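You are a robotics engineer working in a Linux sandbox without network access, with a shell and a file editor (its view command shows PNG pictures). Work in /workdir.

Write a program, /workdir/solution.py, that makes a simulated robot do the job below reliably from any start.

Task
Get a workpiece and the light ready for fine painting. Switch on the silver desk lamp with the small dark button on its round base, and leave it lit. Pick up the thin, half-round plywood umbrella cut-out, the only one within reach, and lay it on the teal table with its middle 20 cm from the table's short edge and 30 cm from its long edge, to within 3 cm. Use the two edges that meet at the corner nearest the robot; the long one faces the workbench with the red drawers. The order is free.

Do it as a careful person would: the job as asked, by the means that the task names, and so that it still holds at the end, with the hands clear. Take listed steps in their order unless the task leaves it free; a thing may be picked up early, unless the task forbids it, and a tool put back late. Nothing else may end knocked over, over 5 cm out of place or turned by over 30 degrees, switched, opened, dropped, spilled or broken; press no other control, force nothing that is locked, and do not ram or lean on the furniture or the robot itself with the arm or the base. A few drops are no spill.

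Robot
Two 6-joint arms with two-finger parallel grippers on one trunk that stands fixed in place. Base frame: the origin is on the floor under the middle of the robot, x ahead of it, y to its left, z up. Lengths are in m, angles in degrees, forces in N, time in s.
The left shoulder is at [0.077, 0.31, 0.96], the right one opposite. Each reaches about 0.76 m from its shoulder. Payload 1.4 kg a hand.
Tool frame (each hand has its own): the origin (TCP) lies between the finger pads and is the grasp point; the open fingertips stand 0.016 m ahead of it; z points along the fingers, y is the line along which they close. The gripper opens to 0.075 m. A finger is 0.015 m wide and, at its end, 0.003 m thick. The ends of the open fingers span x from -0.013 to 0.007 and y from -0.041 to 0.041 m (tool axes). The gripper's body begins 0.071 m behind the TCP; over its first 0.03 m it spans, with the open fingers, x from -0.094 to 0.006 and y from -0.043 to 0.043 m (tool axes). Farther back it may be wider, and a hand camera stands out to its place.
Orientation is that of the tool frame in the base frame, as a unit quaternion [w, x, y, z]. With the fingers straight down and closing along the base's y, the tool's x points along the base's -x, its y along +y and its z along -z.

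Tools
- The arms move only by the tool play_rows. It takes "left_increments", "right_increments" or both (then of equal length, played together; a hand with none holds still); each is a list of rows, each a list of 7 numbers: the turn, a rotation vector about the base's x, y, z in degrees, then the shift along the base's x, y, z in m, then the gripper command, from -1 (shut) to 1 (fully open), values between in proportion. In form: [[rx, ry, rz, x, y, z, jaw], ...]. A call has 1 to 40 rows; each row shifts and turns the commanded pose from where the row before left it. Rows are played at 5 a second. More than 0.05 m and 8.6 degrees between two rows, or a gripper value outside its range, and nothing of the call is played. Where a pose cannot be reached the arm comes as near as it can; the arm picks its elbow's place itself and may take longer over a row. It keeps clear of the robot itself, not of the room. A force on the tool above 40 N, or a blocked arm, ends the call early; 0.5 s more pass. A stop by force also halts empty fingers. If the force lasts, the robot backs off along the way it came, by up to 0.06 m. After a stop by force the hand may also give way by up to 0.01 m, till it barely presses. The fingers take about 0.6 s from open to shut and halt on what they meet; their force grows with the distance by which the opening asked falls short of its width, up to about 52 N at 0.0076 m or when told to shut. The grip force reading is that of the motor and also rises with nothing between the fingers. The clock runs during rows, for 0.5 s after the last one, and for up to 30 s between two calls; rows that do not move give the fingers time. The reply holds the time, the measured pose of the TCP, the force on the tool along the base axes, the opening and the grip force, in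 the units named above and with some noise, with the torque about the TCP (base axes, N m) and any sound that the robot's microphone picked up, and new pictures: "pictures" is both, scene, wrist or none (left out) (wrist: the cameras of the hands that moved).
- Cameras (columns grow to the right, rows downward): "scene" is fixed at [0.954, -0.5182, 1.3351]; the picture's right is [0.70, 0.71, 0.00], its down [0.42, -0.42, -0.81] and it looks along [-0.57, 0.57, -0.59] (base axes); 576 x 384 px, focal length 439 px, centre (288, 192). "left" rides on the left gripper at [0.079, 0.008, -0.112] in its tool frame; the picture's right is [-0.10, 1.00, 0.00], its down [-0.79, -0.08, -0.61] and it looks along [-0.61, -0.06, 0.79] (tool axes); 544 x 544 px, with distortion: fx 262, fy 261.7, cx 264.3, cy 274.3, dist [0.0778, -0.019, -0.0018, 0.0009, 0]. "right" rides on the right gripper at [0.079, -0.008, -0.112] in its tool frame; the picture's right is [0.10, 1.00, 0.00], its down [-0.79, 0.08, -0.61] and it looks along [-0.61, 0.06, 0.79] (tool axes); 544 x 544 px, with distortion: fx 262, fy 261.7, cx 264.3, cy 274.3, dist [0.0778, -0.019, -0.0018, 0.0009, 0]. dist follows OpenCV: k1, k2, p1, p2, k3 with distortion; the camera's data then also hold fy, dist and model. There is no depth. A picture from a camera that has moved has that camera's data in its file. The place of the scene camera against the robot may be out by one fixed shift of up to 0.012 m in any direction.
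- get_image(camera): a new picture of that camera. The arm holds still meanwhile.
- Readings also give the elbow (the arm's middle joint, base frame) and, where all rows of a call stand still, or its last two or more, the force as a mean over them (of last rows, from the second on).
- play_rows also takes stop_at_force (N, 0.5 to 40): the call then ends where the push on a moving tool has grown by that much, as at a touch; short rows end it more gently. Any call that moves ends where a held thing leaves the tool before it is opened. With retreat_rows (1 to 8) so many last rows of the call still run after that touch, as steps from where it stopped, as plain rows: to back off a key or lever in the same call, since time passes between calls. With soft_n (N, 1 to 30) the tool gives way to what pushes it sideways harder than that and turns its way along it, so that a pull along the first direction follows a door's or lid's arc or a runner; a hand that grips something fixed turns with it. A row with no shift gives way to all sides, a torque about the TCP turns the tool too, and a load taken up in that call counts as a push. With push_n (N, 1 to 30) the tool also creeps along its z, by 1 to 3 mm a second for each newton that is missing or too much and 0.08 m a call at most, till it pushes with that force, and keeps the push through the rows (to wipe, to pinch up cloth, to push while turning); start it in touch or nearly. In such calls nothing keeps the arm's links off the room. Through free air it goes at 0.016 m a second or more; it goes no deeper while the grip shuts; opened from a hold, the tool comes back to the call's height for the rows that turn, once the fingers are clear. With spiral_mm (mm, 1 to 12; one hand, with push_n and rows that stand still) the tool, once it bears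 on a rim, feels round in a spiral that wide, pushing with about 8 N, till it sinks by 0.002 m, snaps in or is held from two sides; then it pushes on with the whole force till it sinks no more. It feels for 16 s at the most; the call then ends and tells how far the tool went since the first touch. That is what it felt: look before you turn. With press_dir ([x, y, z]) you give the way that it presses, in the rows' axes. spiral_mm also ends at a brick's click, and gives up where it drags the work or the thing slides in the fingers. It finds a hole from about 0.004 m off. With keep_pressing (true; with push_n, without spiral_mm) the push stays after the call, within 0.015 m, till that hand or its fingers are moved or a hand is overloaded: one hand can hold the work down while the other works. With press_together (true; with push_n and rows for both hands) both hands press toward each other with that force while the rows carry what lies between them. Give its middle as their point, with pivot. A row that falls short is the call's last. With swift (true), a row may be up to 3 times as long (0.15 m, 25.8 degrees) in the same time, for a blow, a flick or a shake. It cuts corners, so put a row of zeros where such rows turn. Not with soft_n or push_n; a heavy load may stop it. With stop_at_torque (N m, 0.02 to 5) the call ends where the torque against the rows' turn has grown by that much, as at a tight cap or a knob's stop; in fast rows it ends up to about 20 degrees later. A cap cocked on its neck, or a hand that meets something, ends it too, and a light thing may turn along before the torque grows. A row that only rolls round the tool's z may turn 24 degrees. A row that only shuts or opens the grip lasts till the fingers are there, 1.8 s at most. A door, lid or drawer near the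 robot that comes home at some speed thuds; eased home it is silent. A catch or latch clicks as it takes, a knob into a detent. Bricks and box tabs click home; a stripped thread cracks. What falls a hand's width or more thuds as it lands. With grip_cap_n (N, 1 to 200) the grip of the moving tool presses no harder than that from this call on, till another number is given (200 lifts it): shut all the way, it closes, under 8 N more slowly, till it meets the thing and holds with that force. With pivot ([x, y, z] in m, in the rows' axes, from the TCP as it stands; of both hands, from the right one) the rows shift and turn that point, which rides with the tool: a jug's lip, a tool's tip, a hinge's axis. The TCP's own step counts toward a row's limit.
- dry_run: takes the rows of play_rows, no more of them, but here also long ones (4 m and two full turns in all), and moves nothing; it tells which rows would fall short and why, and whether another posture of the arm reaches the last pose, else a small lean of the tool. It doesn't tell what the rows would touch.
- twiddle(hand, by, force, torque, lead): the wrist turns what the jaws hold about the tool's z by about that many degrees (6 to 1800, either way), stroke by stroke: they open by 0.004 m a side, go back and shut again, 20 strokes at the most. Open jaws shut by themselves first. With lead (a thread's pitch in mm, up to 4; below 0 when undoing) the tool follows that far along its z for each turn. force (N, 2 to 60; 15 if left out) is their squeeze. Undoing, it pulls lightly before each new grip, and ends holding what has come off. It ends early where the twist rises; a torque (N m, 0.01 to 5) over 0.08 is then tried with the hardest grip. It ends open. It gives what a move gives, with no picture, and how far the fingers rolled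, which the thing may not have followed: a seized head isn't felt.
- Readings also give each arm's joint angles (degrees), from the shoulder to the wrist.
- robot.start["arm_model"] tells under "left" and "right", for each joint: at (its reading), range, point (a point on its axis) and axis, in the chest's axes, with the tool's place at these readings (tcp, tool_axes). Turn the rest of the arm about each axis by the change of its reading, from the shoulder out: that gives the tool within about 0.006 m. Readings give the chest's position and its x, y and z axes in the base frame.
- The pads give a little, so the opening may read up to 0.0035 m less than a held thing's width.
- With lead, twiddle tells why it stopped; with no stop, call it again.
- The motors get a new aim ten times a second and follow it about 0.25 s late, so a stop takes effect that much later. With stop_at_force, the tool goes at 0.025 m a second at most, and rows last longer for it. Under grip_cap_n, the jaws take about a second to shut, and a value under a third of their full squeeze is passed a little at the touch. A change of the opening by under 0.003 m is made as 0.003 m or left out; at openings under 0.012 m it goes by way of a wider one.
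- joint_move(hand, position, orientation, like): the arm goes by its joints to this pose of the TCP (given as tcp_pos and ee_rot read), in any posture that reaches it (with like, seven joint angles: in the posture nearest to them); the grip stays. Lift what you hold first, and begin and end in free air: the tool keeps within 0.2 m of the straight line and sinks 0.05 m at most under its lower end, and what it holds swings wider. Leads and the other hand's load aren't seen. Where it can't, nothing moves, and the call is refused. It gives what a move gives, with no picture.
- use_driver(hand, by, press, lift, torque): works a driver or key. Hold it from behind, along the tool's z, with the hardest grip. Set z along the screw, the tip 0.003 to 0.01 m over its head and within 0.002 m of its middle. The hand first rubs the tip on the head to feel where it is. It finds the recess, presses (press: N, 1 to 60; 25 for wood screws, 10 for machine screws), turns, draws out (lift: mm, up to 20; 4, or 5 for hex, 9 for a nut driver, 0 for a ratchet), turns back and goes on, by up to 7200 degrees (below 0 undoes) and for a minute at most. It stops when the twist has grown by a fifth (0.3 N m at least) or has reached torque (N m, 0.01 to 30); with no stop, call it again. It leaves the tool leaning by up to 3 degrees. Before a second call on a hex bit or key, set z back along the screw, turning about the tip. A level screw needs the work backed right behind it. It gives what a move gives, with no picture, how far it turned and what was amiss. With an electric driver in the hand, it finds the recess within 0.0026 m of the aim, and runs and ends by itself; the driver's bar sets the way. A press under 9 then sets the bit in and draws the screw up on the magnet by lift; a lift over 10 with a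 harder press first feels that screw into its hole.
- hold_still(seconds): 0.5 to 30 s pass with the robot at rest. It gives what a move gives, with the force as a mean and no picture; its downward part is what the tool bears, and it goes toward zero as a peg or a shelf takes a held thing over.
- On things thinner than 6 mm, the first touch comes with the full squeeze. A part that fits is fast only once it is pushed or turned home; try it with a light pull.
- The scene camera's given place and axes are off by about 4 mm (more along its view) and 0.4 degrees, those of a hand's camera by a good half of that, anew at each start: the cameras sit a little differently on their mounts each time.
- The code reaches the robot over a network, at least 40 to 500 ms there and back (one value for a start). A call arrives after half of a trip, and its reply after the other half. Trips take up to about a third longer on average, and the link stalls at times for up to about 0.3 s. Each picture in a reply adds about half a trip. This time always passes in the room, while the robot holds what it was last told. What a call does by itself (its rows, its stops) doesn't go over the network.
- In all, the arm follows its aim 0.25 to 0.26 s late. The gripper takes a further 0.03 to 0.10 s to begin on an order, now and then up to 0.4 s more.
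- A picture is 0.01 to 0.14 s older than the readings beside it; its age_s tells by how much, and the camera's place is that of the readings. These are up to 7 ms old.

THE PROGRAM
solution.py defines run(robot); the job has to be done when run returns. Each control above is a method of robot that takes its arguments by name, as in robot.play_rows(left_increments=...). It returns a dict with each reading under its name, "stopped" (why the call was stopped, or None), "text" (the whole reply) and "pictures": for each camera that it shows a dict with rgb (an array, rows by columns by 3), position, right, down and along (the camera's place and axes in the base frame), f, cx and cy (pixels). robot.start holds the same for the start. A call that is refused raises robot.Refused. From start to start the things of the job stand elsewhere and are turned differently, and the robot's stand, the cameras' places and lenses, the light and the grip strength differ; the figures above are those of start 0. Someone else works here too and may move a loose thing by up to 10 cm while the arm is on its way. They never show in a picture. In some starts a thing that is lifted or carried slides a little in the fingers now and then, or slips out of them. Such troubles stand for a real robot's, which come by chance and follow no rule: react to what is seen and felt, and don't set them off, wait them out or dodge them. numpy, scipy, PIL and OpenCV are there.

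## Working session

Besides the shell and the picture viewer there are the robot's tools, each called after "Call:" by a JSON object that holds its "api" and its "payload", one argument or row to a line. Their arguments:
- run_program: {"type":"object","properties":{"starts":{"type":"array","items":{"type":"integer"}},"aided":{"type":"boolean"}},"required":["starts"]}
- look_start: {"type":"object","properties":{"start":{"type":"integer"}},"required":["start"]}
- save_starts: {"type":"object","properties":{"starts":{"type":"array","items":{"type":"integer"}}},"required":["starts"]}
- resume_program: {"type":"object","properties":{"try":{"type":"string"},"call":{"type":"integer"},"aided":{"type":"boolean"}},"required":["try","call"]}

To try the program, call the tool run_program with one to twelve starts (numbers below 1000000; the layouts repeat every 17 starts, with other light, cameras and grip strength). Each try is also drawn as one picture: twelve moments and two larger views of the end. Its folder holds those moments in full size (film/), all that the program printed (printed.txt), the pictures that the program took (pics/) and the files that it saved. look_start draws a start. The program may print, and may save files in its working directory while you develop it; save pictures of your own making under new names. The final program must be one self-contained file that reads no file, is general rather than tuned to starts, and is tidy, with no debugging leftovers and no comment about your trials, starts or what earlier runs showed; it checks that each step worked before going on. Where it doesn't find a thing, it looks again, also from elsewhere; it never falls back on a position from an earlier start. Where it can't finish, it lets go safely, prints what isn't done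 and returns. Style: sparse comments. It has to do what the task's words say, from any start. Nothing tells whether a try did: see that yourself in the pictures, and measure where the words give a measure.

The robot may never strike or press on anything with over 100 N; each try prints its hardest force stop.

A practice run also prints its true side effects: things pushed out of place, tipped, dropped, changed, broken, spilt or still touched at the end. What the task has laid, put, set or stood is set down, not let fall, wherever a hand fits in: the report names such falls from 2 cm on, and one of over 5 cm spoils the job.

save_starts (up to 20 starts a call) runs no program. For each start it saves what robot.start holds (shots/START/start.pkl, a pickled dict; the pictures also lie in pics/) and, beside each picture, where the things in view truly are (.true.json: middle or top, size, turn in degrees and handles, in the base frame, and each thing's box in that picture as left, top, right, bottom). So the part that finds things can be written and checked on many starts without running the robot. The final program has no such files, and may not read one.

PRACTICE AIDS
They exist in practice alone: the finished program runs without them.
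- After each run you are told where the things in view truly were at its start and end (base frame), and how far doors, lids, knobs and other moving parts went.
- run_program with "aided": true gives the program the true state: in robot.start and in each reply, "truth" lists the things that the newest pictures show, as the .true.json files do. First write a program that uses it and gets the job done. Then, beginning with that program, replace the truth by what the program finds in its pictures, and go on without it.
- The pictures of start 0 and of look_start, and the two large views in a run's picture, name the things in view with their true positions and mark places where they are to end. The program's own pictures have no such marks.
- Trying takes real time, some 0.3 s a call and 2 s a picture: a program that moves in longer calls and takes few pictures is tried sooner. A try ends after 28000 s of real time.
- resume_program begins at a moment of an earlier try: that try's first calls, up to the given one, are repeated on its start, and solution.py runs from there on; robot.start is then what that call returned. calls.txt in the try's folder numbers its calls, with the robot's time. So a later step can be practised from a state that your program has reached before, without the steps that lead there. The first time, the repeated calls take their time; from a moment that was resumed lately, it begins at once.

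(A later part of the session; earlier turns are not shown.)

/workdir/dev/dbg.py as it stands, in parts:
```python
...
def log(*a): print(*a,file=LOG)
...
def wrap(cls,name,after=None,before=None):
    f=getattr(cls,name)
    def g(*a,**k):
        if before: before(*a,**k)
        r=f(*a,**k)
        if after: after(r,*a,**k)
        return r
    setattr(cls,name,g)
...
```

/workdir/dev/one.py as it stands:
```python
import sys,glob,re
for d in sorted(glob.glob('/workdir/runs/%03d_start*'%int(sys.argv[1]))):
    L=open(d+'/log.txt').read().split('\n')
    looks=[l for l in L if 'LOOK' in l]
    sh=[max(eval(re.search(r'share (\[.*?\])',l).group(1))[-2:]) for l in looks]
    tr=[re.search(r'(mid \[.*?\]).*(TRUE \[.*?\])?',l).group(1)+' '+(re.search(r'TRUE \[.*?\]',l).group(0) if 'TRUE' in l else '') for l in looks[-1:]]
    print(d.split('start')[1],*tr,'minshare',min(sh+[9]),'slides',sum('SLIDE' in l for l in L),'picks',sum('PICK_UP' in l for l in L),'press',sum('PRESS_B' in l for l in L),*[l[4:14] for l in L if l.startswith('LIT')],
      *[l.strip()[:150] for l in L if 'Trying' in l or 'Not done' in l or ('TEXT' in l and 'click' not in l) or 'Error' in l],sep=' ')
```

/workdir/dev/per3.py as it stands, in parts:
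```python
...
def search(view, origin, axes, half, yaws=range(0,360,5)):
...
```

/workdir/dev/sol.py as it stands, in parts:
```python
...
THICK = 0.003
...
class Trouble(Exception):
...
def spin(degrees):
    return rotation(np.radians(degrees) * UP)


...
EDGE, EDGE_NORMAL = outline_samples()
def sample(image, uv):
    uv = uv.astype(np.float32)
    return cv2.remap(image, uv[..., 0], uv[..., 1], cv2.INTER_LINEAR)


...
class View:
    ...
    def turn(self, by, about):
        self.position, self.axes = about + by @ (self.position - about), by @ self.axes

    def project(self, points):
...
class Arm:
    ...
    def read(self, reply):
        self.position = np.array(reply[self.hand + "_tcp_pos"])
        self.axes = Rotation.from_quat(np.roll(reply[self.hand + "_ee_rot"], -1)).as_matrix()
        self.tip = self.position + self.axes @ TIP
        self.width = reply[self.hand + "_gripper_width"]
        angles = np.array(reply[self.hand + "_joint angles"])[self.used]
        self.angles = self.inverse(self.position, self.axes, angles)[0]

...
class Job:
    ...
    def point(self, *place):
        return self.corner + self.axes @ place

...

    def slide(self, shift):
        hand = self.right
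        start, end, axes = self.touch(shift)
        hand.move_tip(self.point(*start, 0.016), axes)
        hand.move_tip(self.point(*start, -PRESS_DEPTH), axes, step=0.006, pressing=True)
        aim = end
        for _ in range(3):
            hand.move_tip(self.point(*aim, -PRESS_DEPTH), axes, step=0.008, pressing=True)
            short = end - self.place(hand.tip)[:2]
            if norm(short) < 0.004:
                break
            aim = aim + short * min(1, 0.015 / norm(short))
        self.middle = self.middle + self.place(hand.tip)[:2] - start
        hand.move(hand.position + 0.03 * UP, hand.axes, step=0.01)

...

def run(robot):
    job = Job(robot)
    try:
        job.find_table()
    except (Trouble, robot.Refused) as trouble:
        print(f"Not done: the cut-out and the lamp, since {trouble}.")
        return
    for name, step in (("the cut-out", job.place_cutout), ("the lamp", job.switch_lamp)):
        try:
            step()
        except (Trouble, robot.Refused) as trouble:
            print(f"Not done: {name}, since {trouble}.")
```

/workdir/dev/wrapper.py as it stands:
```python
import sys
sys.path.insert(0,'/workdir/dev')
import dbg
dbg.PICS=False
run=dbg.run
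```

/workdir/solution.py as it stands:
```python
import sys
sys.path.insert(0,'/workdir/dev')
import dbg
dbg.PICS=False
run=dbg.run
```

Call:
{"api": "run_program", "payload": {
  "starts": [210,213,214,215,216,217,218,219,220,221,222,223],
  "aided": true
}}

```text
start 210: the program ran to its end; ended at 92 s after 51 calls; force stops 0; side effects: none; picture: runs/029_start210/film.png
truly, at the start (base frame, m): desk lamp switch middle [0.333, 0.143, 0.782], slid to -0.0 (shut 0.0, open 0.002); wooden umbrella middle [0.593, -0.103, 0.761], turned 45.0 degrees; craft table middle [1.426, 0.413, 0.739], turned 45.0 degrees; desk lamp middle [0.395, 0.085, 0.988], turned 80.0 degrees; desk lamp cord middle [0.475, 0.277, 0.768]; desk lamp plug middle [0.553, 0.366, 0.845], turned 45.0 degrees; water jug middle [0.742, 0.078, 0.865], turned -115.0 degrees; glue bottle middle [0.75, 0.254, 0.847], turned 55.0 degrees; ball of twine middle [0.728, 0.417, 0.795], turned 45.0 degrees; art brush middle [0.712, -0.114, 0.853], turned 44.0 degrees; art brush middle [0.721, -0.123, 0.853], turned 46.0 degrees; brush pot middle [0.728, -0.106, 0.818], turned 45.0 degrees
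truly, at the end (base frame, m): desk lamp switch middle [0.333, 0.143, 0.782], slid to -0.0 (shut 0.0, open 0.002); wooden umbrella middle [0.531, 0.038, 0.761], turned 46.0 degrees; craft table middle [1.426, 0.413, 0.739], turned 45.0 degrees; desk lamp middle [0.395, 0.085, 0.988], turned 80.0 degrees; desk lamp cord middle [0.475, 0.277, 0.768]; desk lamp plug middle [0.553, 0.366, 0.845], turned 45.0 degrees; art brush middle [0.712, -0.114, 0.853], turned 43.0 degrees; art brush middle [0.721, -0.123, 0.853], turned 47.0 degrees; brush pot middle [0.728, -0.106, 0.818], turned 45.0 degrees; ink pad middle [0.672, -0.248, 0.768], turned 45.0 degrees; glue bottle middle [0.75, 0.254, 0.847], turned 55.0 degrees; water jug middle [0.742, 0.078, 0.865], turned -115.0 degrees; ball of twine middle [0.728, 0.417, 0.795], turned 45.0 degrees
truly, parts that move: desk lamp switch slides from 0 (shut) to 2 (open) mm: -0 at the start, -0 to 2 on the way, -0 at the end
The cut-out lies 20.0 cm from the short edge and 30.5 cm from the long edge.
The lamp is lit.

start 213: the program ran to its end; ended at 89 s after 49 calls; force stops 0; side effects: none; picture: runs/029_start213/film.png
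truly, at the start (base frame, m): desk lamp switch middle [0.333, 0.143, 0.782], slid to -0.0 (shut 0.0, open 0.002); wooden umbrella middle [0.603, -0.082, 0.761], turned 45.0 degrees; craft table middle [1.426, 0.413, 0.739], turned 45.0 degrees; desk lamp middle [0.395, 0.085, 0.988], turned 80.0 degrees; desk lamp cord middle [0.475, 0.277, 0.768]; desk lamp plug middle [0.553, 0.366, 0.845], turned 45.0 degrees; water jug middle [0.742, 0.078, 0.865], turned -115.0 degrees; glue bottle middle [0.75, 0.254, 0.847], turned 55.0 degrees
truly, at the end (base frame, m): desk lamp switch middle [0.333, 0.143, 0.782], slid to -0.0 (shut 0.0, open 0.002); wooden umbrella middle [0.525, 0.045, 0.761], turned 47.0 degrees; craft table middle [1.426, 0.413, 0.739], turned 45.0 degrees; desk lamp middle [0.395, 0.085, 0.988], turned 80.0 degrees; desk lamp cord middle [0.475, 0.277, 0.768]; desk lamp plug middle [0.553, 0.366, 0.845], turned 45.0 degrees; art brush middle [0.712, -0.114, 0.853], turned 43.0 degrees; art brush middle [0.721, -0.123, 0.853], turned 47.0 degrees; brush pot middle [0.728, -0.106, 0.818], turned 45.0 degrees; ink pad middle [0.672, -0.248, 0.768], turned 45.0 degrees; glue bottle middle [0.75, 0.254, 0.847], turned 55.0 degrees; water jug middle [0.742, 0.078, 0.865], turned -115.0 degrees; ball of twine middle [0.728, 0.417, 0.795], turned 45.0 degrees
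truly, parts that move: desk lamp switch slides from 0 (shut) to 2 (open) mm: -0 at the start, -0 to 1.3 on the way, -0 at the end
The cut-out lies 20.2 cm from the short edge and 29.5 cm from the long edge.
The lamp is lit.

start 214: the program ran to its end; ended at 100 s after 48 calls; force stops 0; side effects: none; picture: runs/029_start214/film.png
truly, at the start (base frame, m): desk lamp switch middle [0.368, 0.037, 0.782], slid to -0.0 (shut 0.0, open 0.002); wooden umbrella middle [0.583, -0.261, 0.761], turned 45.0 degrees; craft table middle [1.461, 0.307, 0.739], turned 45.0 degrees; desk lamp middle [0.431, -0.021, 0.988], turned 80.0 degrees; desk lamp plug middle [0.588, 0.26, 0.845], turned 45.0 degrees; desk lamp cord middle [0.511, 0.171, 0.768]; art brush middle [0.747, -0.22, 0.853], turned 44.0 degrees; art brush middle [0.756, -0.229, 0.853], turned 46.0 degrees
truly, at the end (base frame, m): desk lamp switch middle [0.368, 0.037, 0.782], slid to -0.0 (shut 0.0, open 0.002); wooden umbrella middle [0.565, -0.06, 0.761], turned 42.0 degrees; craft table middle [1.461, 0.307, 0.739], turned 45.0 degrees; desk lamp middle [0.431, -0.021, 0.988], turned 80.0 degrees; desk lamp cord middle [0.511, 0.171, 0.768]; desk lamp plug middle [0.588, 0.26, 0.845], turned 45.0 degrees; art brush middle [0.747, -0.22, 0.853], turned 43.0 degrees; art brush middle [0.756, -0.229, 0.853], turned 47.0 degrees; brush pot middle [0.764, -0.212, 0.818], turned 45.0 degrees; ink pad middle [0.707, -0.354, 0.768], turned 45.0 degrees; glue bottle middle [0.785, 0.148, 0.847], turned 55.0 degrees; water jug middle [0.778, -0.028, 0.865], turned -115.0 degrees; ball of twine middle [0.764, 0.311, 0.795], turned 45.0 degrees
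truly, parts that move: desk lamp switch slides from 0 (shut) to 2 (open) mm: -0 at the start, -0 to 1 on the way, -0 at the end
The cut-out lies 20.6 cm from the short edge and 29.7 cm from the long edge.
The lamp is lit.

start 215: the program ran to its end; ended at 108 s after 53 calls; force stops 0; side effects: none; picture: runs/029_start215/film.png
truly, at the start (base frame, m): desk lamp switch middle [0.333, 0.143, 0.782], slid to -0.0 (shut 0.0, open 0.002); wooden umbrella middle [0.569, -0.159, 0.761], turned 45.0 degrees; craft table middle [1.426, 0.413, 0.739], turned 45.0 degrees; desk lamp middle [0.395, 0.085, 0.988], turned 80.0 degrees; desk lamp cord middle [0.475, 0.277, 0.768]; desk lamp plug middle [0.553, 0.366, 0.845], turned 45.0 degrees; glue bottle middle [0.75, 0.254, 0.847], turned 55.0 degrees; water jug middle [0.742, 0.078, 0.865], turned -115.0 degrees; art brush middle [0.712, -0.114, 0.853], turned 44.0 degrees; art brush middle [0.721, -0.123, 0.853], turned 46.0 degrees; ball of twine middle [0.728, 0.417, 0.795], turned 45.0 degrees; ink pad middle [0.672, -0.248, 0.768], turned 45.0 degrees; brush pot middle [0.728, -0.106, 0.818], turned 45.0 degrees
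truly, at the end (base frame, m): desk lamp switch middle [0.333, 0.143, 0.782], slid to -0.0 (shut 0.0, open 0.002); wooden umbrella middle [0.52, 0.038, 0.761], turned 39.0 degrees; craft table middle [1.426, 0.413, 0.739], turned 45.0 degrees; desk lamp middle [0.395, 0.085, 0.988], turned 80.0 degrees; desk lamp cord middle [0.475, 0.277, 0.768]; desk lamp plug middle [0.553, 0.366, 0.845], turned 45.0 degrees; art brush middle [0.712, -0.114, 0.853], turned 43.0 degrees; art brush middle [0.721, -0.123, 0.853], turned 47.0 degrees; brush pot middle [0.728, -0.106, 0.818], turned 45.0 degrees; ink pad middle [0.672, -0.248, 0.768], turned 45.0 degrees; glue bottle middle [0.75, 0.254, 0.847], turned 55.0 degrees; water jug middle [0.742, 0.078, 0.865], turned -115.0 degrees
truly, parts that move: desk lamp switch slides from 0 (shut) to 2 (open) mm: -0 at the start, -0 to 1.6 on the way, -0 at the end
The cut-out lies 19.2 cm from the short edge and 29.6 cm from the long edge.
The lamp is lit.

start 216: the program ran to its end; ended at 88 s after 49 calls; force stops 0; side effects: none; picture: runs/029_start216/film.png
truly, at the start (base frame, m): desk lamp switch middle [0.368, 0.108, 0.782], slid to -0.0 (shut 0.0, open 0.002); wooden umbrella middle [0.588, -0.187, 0.761], turned 45.0 degrees; craft table middle [1.461, 0.377, 0.739], turned 45.0 degrees; desk lamp middle [0.431, 0.05, 0.988], turned 80.0 degrees; desk lamp cord middle [0.511, 0.241, 0.768]; desk lamp plug middle [0.588, 0.331, 0.845], turned 45.0 degrees; art brush middle [0.747, -0.149, 0.853], turned 44.0 degrees; art brush middle [0.756, -0.158, 0.853], turned 46.0 degrees; ink pad middle [0.707, -0.283, 0.768], turned 45.0 degrees; brush pot middle [0.764, -0.142, 0.818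], turned 45.0 degrees; glue bottle middle [0.785, 0.219, 0.847], turned 55.0 degrees
truly, at the end (base frame, m): desk lamp switch middle [0.368, 0.108, 0.782], slid to -0.0 (shut 0.0, open 0.002); wooden umbrella middle [0.55, -0.006, 0.761], turned 43.0 degrees; craft table middle [1.461, 0.377, 0.739], turned 45.0 degrees; desk lamp middle [0.431, 0.05, 0.988], turned 80.0 degrees; desk lamp cord middle [0.511, 0.241, 0.768]; desk lamp plug middle [0.588, 0.331, 0.845], turned 45.0 degrees; art brush middle [0.747, -0.149, 0.853], turned 43.0 degrees; art brush middle [0.756, -0.158, 0.853], turned 47.0 degrees; brush pot middle [0.764, -0.142, 0.818], turned 45.0 degrees; ink pad middle [0.707, -0.283, 0.768], turned 45.0 degrees; glue bottle middle [0.785, 0.219, 0.847], turned 55.0 degrees; water jug middle [0.778, 0.042, 0.865], turned -115.0 degrees; ball of twine middle [0.764, 0.382, 0.795], turned 45.0 degrees
truly, parts that move: desk lamp switch slides from 0 (shut) to 2 (open) mm: -0 at the start, -0 to 1.2 on the way, -0 at the end
The cut-out lies 18.3 cm from the short edge and 29.9 cm from the long edge.
The lamp is lit.

start 217: the program ran to its end; ended at 99 s after 48 calls; force stops 0; side effects: none; picture: runs/029_start217/film.png
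truly, at the start (base frame, m): desk lamp switch middle [0.403, 0.143, 0.782], slid to -0.0 (shut 0.0, open 0.002); wooden umbrella middle [0.643, -0.122, 0.761], turned 45.0 degrees; craft table middle [1.496, 0.413, 0.739], turned 45.0 degrees; desk lamp middle [0.466, 0.085, 0.988], turned 80.0 degrees; desk lamp plug middle [0.624, 0.366, 0.845], turned 45.0 degrees; desk lamp cord middle [0.546, 0.277, 0.768]
truly, at the end (base frame, m): desk lamp switch middle [0.403, 0.143, 0.782], slid to -0.0 (shut 0.0, open 0.002); wooden umbrella middle [0.601, 0.041, 0.761], turned 46.0 degrees; craft table middle [1.496, 0.413, 0.739], turned 45.0 degrees; desk lamp middle [0.466, 0.085, 0.988], turned 80.0 degrees; desk lamp cord middle [0.546, 0.277, 0.768]; desk lamp plug middle [0.624, 0.366, 0.845], turned 45.0 degrees; art brush middle [0.782, -0.114, 0.853], turned 43.0 degrees; art brush middle [0.791, -0.123, 0.853], turned 47.0 degrees; brush pot middle [0.799, -0.106, 0.818], turned 45.0 degrees; ink pad middle [0.743, -0.248, 0.768], turned 45.0 degrees; glue bottle middle [0.82, 0.254, 0.847], turned 55.0 degrees; water jug middle [0.813, 0.078, 0.865], turned -115.0 degrees
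truly, parts that move: desk lamp switch slides from 0 (shut) to 2 (open) mm: -0 at the start, -0 to 1.3 on the way, -0 at the end
The cut-out lies 20.3 cm from the short edge and 30.1 cm from the long edge.
The lamp is lit.

start 218: the program ran to its end; ended at 95 s after 48 calls; force stops 0; side effects: none; picture: runs/029_start218/film.png
truly, at the start (base frame, m): desk lamp switch middle [0.368, 0.108, 0.782], slid to -0.0 (shut 0.0, open 0.002); wooden umbrella middle [0.576, -0.185, 0.761], turned 45.0 degrees; craft table middle [1.461, 0.377, 0.739], turned 45.0 degrees; desk lamp cord middle [0.511, 0.241, 0.768]; desk lamp plug middle [0.588, 0.331, 0.845], turned 45.0 degrees; desk lamp middle [0.431, 0.05, 0.988], turned 80.0 degrees; ball of twine middle [0.764, 0.382, 0.795], turned 45.0 degrees; art brush middle [0.747, -0.149, 0.853], turned 44.0 degrees; glue bottle middle [0.785, 0.219, 0.847], turned 55.0 degrees; art brush middle [0.756, -0.158, 0.853], turned 46.0 degrees; ink pad middle [0.707, -0.283, 0.768], turned 45.0 degrees; brush pot middle [0.764, -0.142, 0.818], turned 45.0 degrees
truly, at the end (base frame, m): desk lamp switch middle [0.368, 0.108, 0.782], slid to -0.0 (shut 0.0, open 0.002); wooden umbrella middle [0.56, 0.0, 0.761], turned 43.0 degrees; craft table middle [1.461, 0.377, 0.739], turned 45.0 degrees; desk lamp middle [0.431, 0.05, 0.988], turned 80.0 degrees; desk lamp cord middle [0.511, 0.241, 0.768]; desk lamp plug middle [0.588, 0.331, 0.845], turned 45.0 degrees; art brush middle [0.747, -0.149, 0.853], turned 43.0 degrees; art brush middle [0.756, -0.158, 0.853], turned 47.0 degrees; brush pot middle [0.764, -0.142, 0.818], turned 45.0 degrees; ink pad middle [0.707, -0.283, 0.768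], turned 45.0 degrees; glue bottle middle [0.785, 0.219, 0.847], turned 55.0 degrees; water jug middle [0.778, 0.042, 0.865], turned -115.0 degrees
truly, parts that move: desk lamp switch slides from 0 (shut) to 2 (open) mm: -0 at the start, -0 to 1.3 on the way, -0 at the end
The cut-out lies 19.4 cm from the short edge and 30.2 cm from the long edge.
The lamp is lit.

start 219: the program ran to its end; ended at 88 s after 50 calls; force stops 0; side effects: none; picture: runs/029_start219/film.png
truly, at the start (base frame, m): desk lamp switch middle [0.333, 0.143, 0.782], slid to -0.0 (shut 0.0, open 0.002); wooden umbrella middle [0.576, -0.112, 0.761], turned 45.0 degrees; craft table middle [1.426, 0.413, 0.739], turned 45.0 degrees; desk lamp middle [0.395, 0.085, 0.988], turned 80.0 degrees; desk lamp cord middle [0.475, 0.277, 0.768]; desk lamp plug middle [0.553, 0.366, 0.845], turned 45.0 degrees; art brush middle [0.712, -0.114, 0.853], turned 44.0 degrees; art brush middle [0.721, -0.123, 0.853], turned 46.0 degrees; ink pad middle [0.672, -0.248, 0.768], turned 45.0 degrees; brush pot middle [0.728, -0.106, 0.818], turned 45.0 degrees; water jug middle [0.742, 0.078, 0.865], turned -115.0 degrees; glue bottle middle [0.75, 0.254, 0.847], turned 55.0 degrees
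truly, at the end (base frame, m): desk lamp switch middle [0.333, 0.143, 0.782], slid to -0.0 (shut 0.0, open 0.002); wooden umbrella middle [0.53, 0.039, 0.761], turned 48.0 degrees; craft table middle [1.426, 0.413, 0.739], turned 45.0 degrees; desk lamp middle [0.395, 0.085, 0.988], turned 80.0 degrees; desk lamp cord middle [0.475, 0.277, 0.768]; desk lamp plug middle [0.553, 0.366, 0.845], turned 45.0 degrees; art brush middle [0.712, -0.114, 0.853], turned 43.0 degrees; art brush middle [0.721, -0.123, 0.853], turned 47.0 degrees; brush pot middle [0.728, -0.106, 0.818], turned 45.0 degrees; ink pad middle [0.672, -0.248, 0.768], turned 45.0 degrees; glue bottle middle [0.75, 0.254, 0.847], turned 55.0 degrees; water jug middle [0.742, 0.078, 0.865], turned -115.0 degrees
truly, parts that move: desk lamp switch slides from 0 (shut) to 2 (open) mm: -0 at the start, -0 to 1.8 on the way, -0 at the end
The cut-out lies 20.1 cm from the short edge and 30.4 cm from the long edge.
The lamp is lit.

start 220: the program ran to its end; ended at 89 s after 51 calls; force stops 0; side effects: none; picture: runs/029_start220/film.png
truly, at the start (base frame, m): desk lamp switch middle [0.333, 0.143, 0.782], slid to -0.0 (shut 0.0, open 0.002); wooden umbrella middle [0.552, -0.159, 0.761], turned 45.0 degrees; craft table middle [1.426, 0.413, 0.739], turned 45.0 degrees; desk lamp middle [0.395, 0.085, 0.988], turned 80.0 degrees; desk lamp cord middle [0.475, 0.277, 0.768]; desk lamp plug middle [0.553, 0.366, 0.845], turned 45.0 degrees; art brush middle [0.712, -0.114, 0.853], turned 44.0 degrees; art brush middle [0.721, -0.123, 0.853], turned 46.0 degrees; ink pad middle [0.672, -0.248, 0.768], turned 45.0 degrees; water jug middle [0.742, 0.078, 0.865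], turned -115.0 degrees; glue bottle middle [0.75, 0.254, 0.847], turned 55.0 degrees; brush pot middle [0.728, -0.106, 0.818], turned 45.0 degrees
truly, at the end (base frame, m): desk lamp switch middle [0.333, 0.143, 0.782], slid to -0.0 (shut 0.0, open 0.002); wooden umbrella middle [0.513, 0.041, 0.761], turned 43.0 degrees; craft table middle [1.426, 0.413, 0.739], turned 45.0 degrees; desk lamp middle [0.395, 0.085, 0.988], turned 80.0 degrees; desk lamp cord middle [0.475, 0.277, 0.768]; desk lamp plug middle [0.553, 0.366, 0.845], turned 45.0 degrees; art brush middle [0.712, -0.114, 0.853], turned 43.0 degrees; art brush middle [0.721, -0.123, 0.853], turned 47.0 degrees; brush pot middle [0.728, -0.106, 0.818], turned 45.0 degrees; ink pad middle [0.672, -0.248, 0.768], turned 45.0 degrees; glue bottle middle [0.75, 0.254, 0.847], turned 55.0 degrees
truly, parts that move: desk lamp switch slides from 0 (shut) to 2 (open) mm: -0 at the start, -0 to 2 on the way, -0 at the end
The cut-out lies 19.0 cm from the short edge and 28.9 cm from the long edge.
The lamp is lit.

start 221: the simulator could not run this start; take another

start 222: the program ran to its end; ended at 95 s after 50 calls; force stops 0; side effects: none; picture: runs/029_start222/film.png
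truly, at the start (base frame, m): desk lamp switch middle [0.403, 0.143, 0.782], slid to -0.0 (shut 0.0, open 0.002); wooden umbrella middle [0.607, -0.151, 0.761], turned 45.0 degrees; craft table middle [1.496, 0.413, 0.739], turned 45.0 degrees; desk lamp middle [0.466, 0.085, 0.988], turned 80.0 degrees; desk lamp plug middle [0.624, 0.366, 0.845], turned 45.0 degrees; desk lamp cord middle [0.546, 0.277, 0.768]
truly, at the end (base frame, m): desk lamp switch middle [0.403, 0.143, 0.782], slid to -0.0 (shut 0.0, open 0.002); wooden umbrella middle [0.607, 0.046, 0.761], turned 48.0 degrees; craft table middle [1.496, 0.413, 0.739], turned 45.0 degrees; desk lamp middle [0.466, 0.085, 0.988], turned 80.0 degrees; desk lamp cord middle [0.546, 0.277, 0.768]; desk lamp plug middle [0.624, 0.366, 0.845], turned 45.0 degrees; art brush middle [0.782, -0.114, 0.853], turned 43.0 degrees; art brush middle [0.791, -0.123, 0.853], turned 47.0 degrees; brush pot middle [0.799, -0.106, 0.818], turned 45.0 degrees; ink pad middle [0.743, -0.248, 0.768], turned 45.0 degrees; glue bottle middle [0.82, 0.254, 0.847], turned 55.0 degrees; water jug middle [0.813, 0.078, 0.865], turned -115.0 degrees; ball of twine middle [0.799, 0.417, 0.795], turned 45.0 degrees
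truly, parts that move: desk lamp switch slides from 0 (shut) to 2 (open) mm: -0 at the start, -0 to 2 on the way, -0 at the end
The cut-out lies 21.0 cm from the short edge and 30.3 cm from the long edge.
The lamp is lit.

start 223: the program ran to its end; ended at 116 s after 64 calls; force stops 0; side effects: none; picture: runs/029_start223/film.png
truly, at the start (base frame, m): desk lamp switch middle [0.333, 0.143, 0.782], slid to -0.0 (shut 0.0, open 0.002); wooden umbrella middle [0.563, -0.134, 0.761], turned 45.0 degrees; craft table middle [1.426, 0.413, 0.739], turned 45.0 degrees; desk lamp cord middle [0.475, 0.277, 0.768]; desk lamp plug middle [0.553, 0.366, 0.845], turned 45.0 degrees; desk lamp middle [0.395, 0.085, 0.988], turned 80.0 degrees; glue bottle middle [0.75, 0.254, 0.847], turned 55.0 degrees; ball of twine middle [0.728, 0.417, 0.795], turned 45.0 degrees; art brush middle [0.712, -0.114, 0.853], turned 44.0 degrees; art brush middle [0.721, -0.123, 0.853], turned 46.0 degrees; water jug middle [0.742, 0.078, 0.865], turned -115.0 degrees; brush pot middle [0.728, -0.106, 0.818], turned 45.0 degrees; ink pad middle [0.672, -0.248, 0.768], turned 45.0 degrees
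truly, at the end (base frame, m): desk lamp switch middle [0.333, 0.143, 0.782], slid to -0.0 (shut 0.0, open 0.002); wooden umbrella middle [0.528, 0.044, 0.761], turned 42.0 degrees; craft table middle [1.426, 0.413, 0.739], turned 45.0 degrees; desk lamp middle [0.395, 0.085, 0.988], turned 80.0 degrees; desk lamp cord middle [0.475, 0.277, 0.768]; desk lamp plug middle [0.553, 0.366, 0.845], turned 45.0 degrees; art brush middle [0.712, -0.114, 0.853], turned 43.0 degrees; art brush middle [0.721, -0.123, 0.853], turned 47.0 degrees; brush pot middle [0.728, -0.106, 0.818], turned 45.0 degrees; ink pad middle [0.672, -0.248, 0.768], turned 45.0 degrees; glue bottle middle [0.75, 0.254, 0.847], turned 55.0 degrees; water jug middle [0.742, 0.078, 0.865], turned -115.0 degrees; ball of twine middle [0.728, 0.417, 0.795], turned 45.0 degrees
truly, parts that move: desk lamp switch slides from 0 (shut) to 2 (open) mm: -0 at the start, -0 to 1.5 on the way, -0 at the end
The cut-out lies 20.3 cm from the short edge and 29.8 cm from the long edge.
The lamp is lit.
```

```bash
cd /workdir; python3 dev/one.py 29; cp dev/sol.py solution.py; python3 - <<'E'
import glob,re
for d in sorted(glob.glob('/workdir/runs/02[5-9]_*')):
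    L=open(d+'/log.txt').read().split('\n')
    T=[re.search(r'LOOK (\d+).*TRUE \[(\S+) (\S+)',l) for l in L if 'LOOK' in l or 'SLIDE' in l]
    t=[]
    for m in T:
        if m is None: break
        t.append((int(m.group(2)),int(m.group(3))))
    if len(set(t))>1: print(d[14:],t)
E
```

```text
210 mid [200 305] TRUE [202 306 1] minshare 0.8 slides 1 picks 1 press 1 True 0.76 
213 mid [202 295] TRUE [203 297 1] minshare 0.79 slides 1 picks 1 press 1 True 0.77 
214 mid [206 297] TRUE [207 300 1] minshare 0.73 slides 1 picks 1 press 1 True 0.75 
215 mid [192 296] TRUE [194 299 1] minshare 0.67 slides 1 picks 1 press 1 True 0.75 
216 mid [183 299] TRUE [185 301 1] minshare 0.72 slides 1 picks 1 press 1 True 0.73 
217 mid [203 301] TRUE [204 304 1] minshare 0.78 slides 1 picks 1 press 1 True 0.74 
218 mid [194 302] TRUE [196 303 1] minshare 0.74 slides 1 picks 1 press 1 True 0.74 
219 mid [201 304] TRUE [202 305 1] minshare 0.75 slides 1 picks 1 press 1 True 0.75 
220 mid [190 289] TRUE [191 291 1] minshare 0.74 slides 1 picks 1 press 1 True 0.76 
222 mid [210 303] TRUE [212 305 1] minshare 0.81 slides 1 picks 1 press 1 True 0.74 
223 mid [203 298] TRUE [204 300 1] minshare 0.59 slides 2 picks 1 press 1 True 0.76 
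025_start14 [(77, 446), (155, 390), (155, 390)]
025_start146 [(78, 455), (78, 455), (166, 451)]
025_start4 [(99, 446), (99, 446), (195, 451)]
025_start9 [(168, 442), (168, 442), (194, 345), (194, 345), (194, 345)]
026_start201 [(77, 446), (77, 446), (133, 433), (133, 433), (133, 433)]
027_start206 [(103, 451), (103, 451), (177, 412), (177, 412), (177, 412)]
027_start208 [(99, 446), (172, 439), (172, 439)]
028_start210 [(146, 450), (146, 450), (97, 380)]
028_start212 [(75, 463), (75, 463), (152, 430), (152, 430), (152, 430)]
029_start213 [(168, 442), (133, 393), (133, 393)]
029_start215 [(90, 472), (90, 472), (120, 425), (120, 425), (120, 425)]
029_start223 [(103, 451), (103, 451), (181, 429), (181, 429), (181, 429)]
```

```bash
cd /workdir/dev; python3 - <<'E'
s=open('sol.py').read()
def rep(a,b):
    global s
    assert s.count(a)==1,a
    s=s.replace(a,b)
rep("""    def slide(self, shift):
""","""    def missing(self):
        \"\"\"The share of the cut-out's expected place in which the table shows instead.\"\"\"
        view = self.right.view()
        view.turn(self.skew, self.right.position)
        inner = self.point(*self.middle, THICK) + 0.6 * EDGE @ spin(self.yaw + self.turned).T
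        return sample(view.table.astype(np.float32), view.project(inner)[None]).mean()

    def slide(self, shift):
""")
rep("""step=0.006, pressing=True)
        aim = end
""","""step=0.006, pressing=True)
        if self.missing() > 0.5:
            raise Trouble("the cut-out has moved")
        aim = end
""")
open('sol.py','w').write(s)
s=open('dbg.py').read()
rep("def run(robot):","""wrap(Job,'missing',lambda r,j:log('MISSING %.2f'%r))
def run(robot):""")
open('dbg.py','w').write(s)
E
cp wrapper.py ../solution.py
```

```text
(no output)
```

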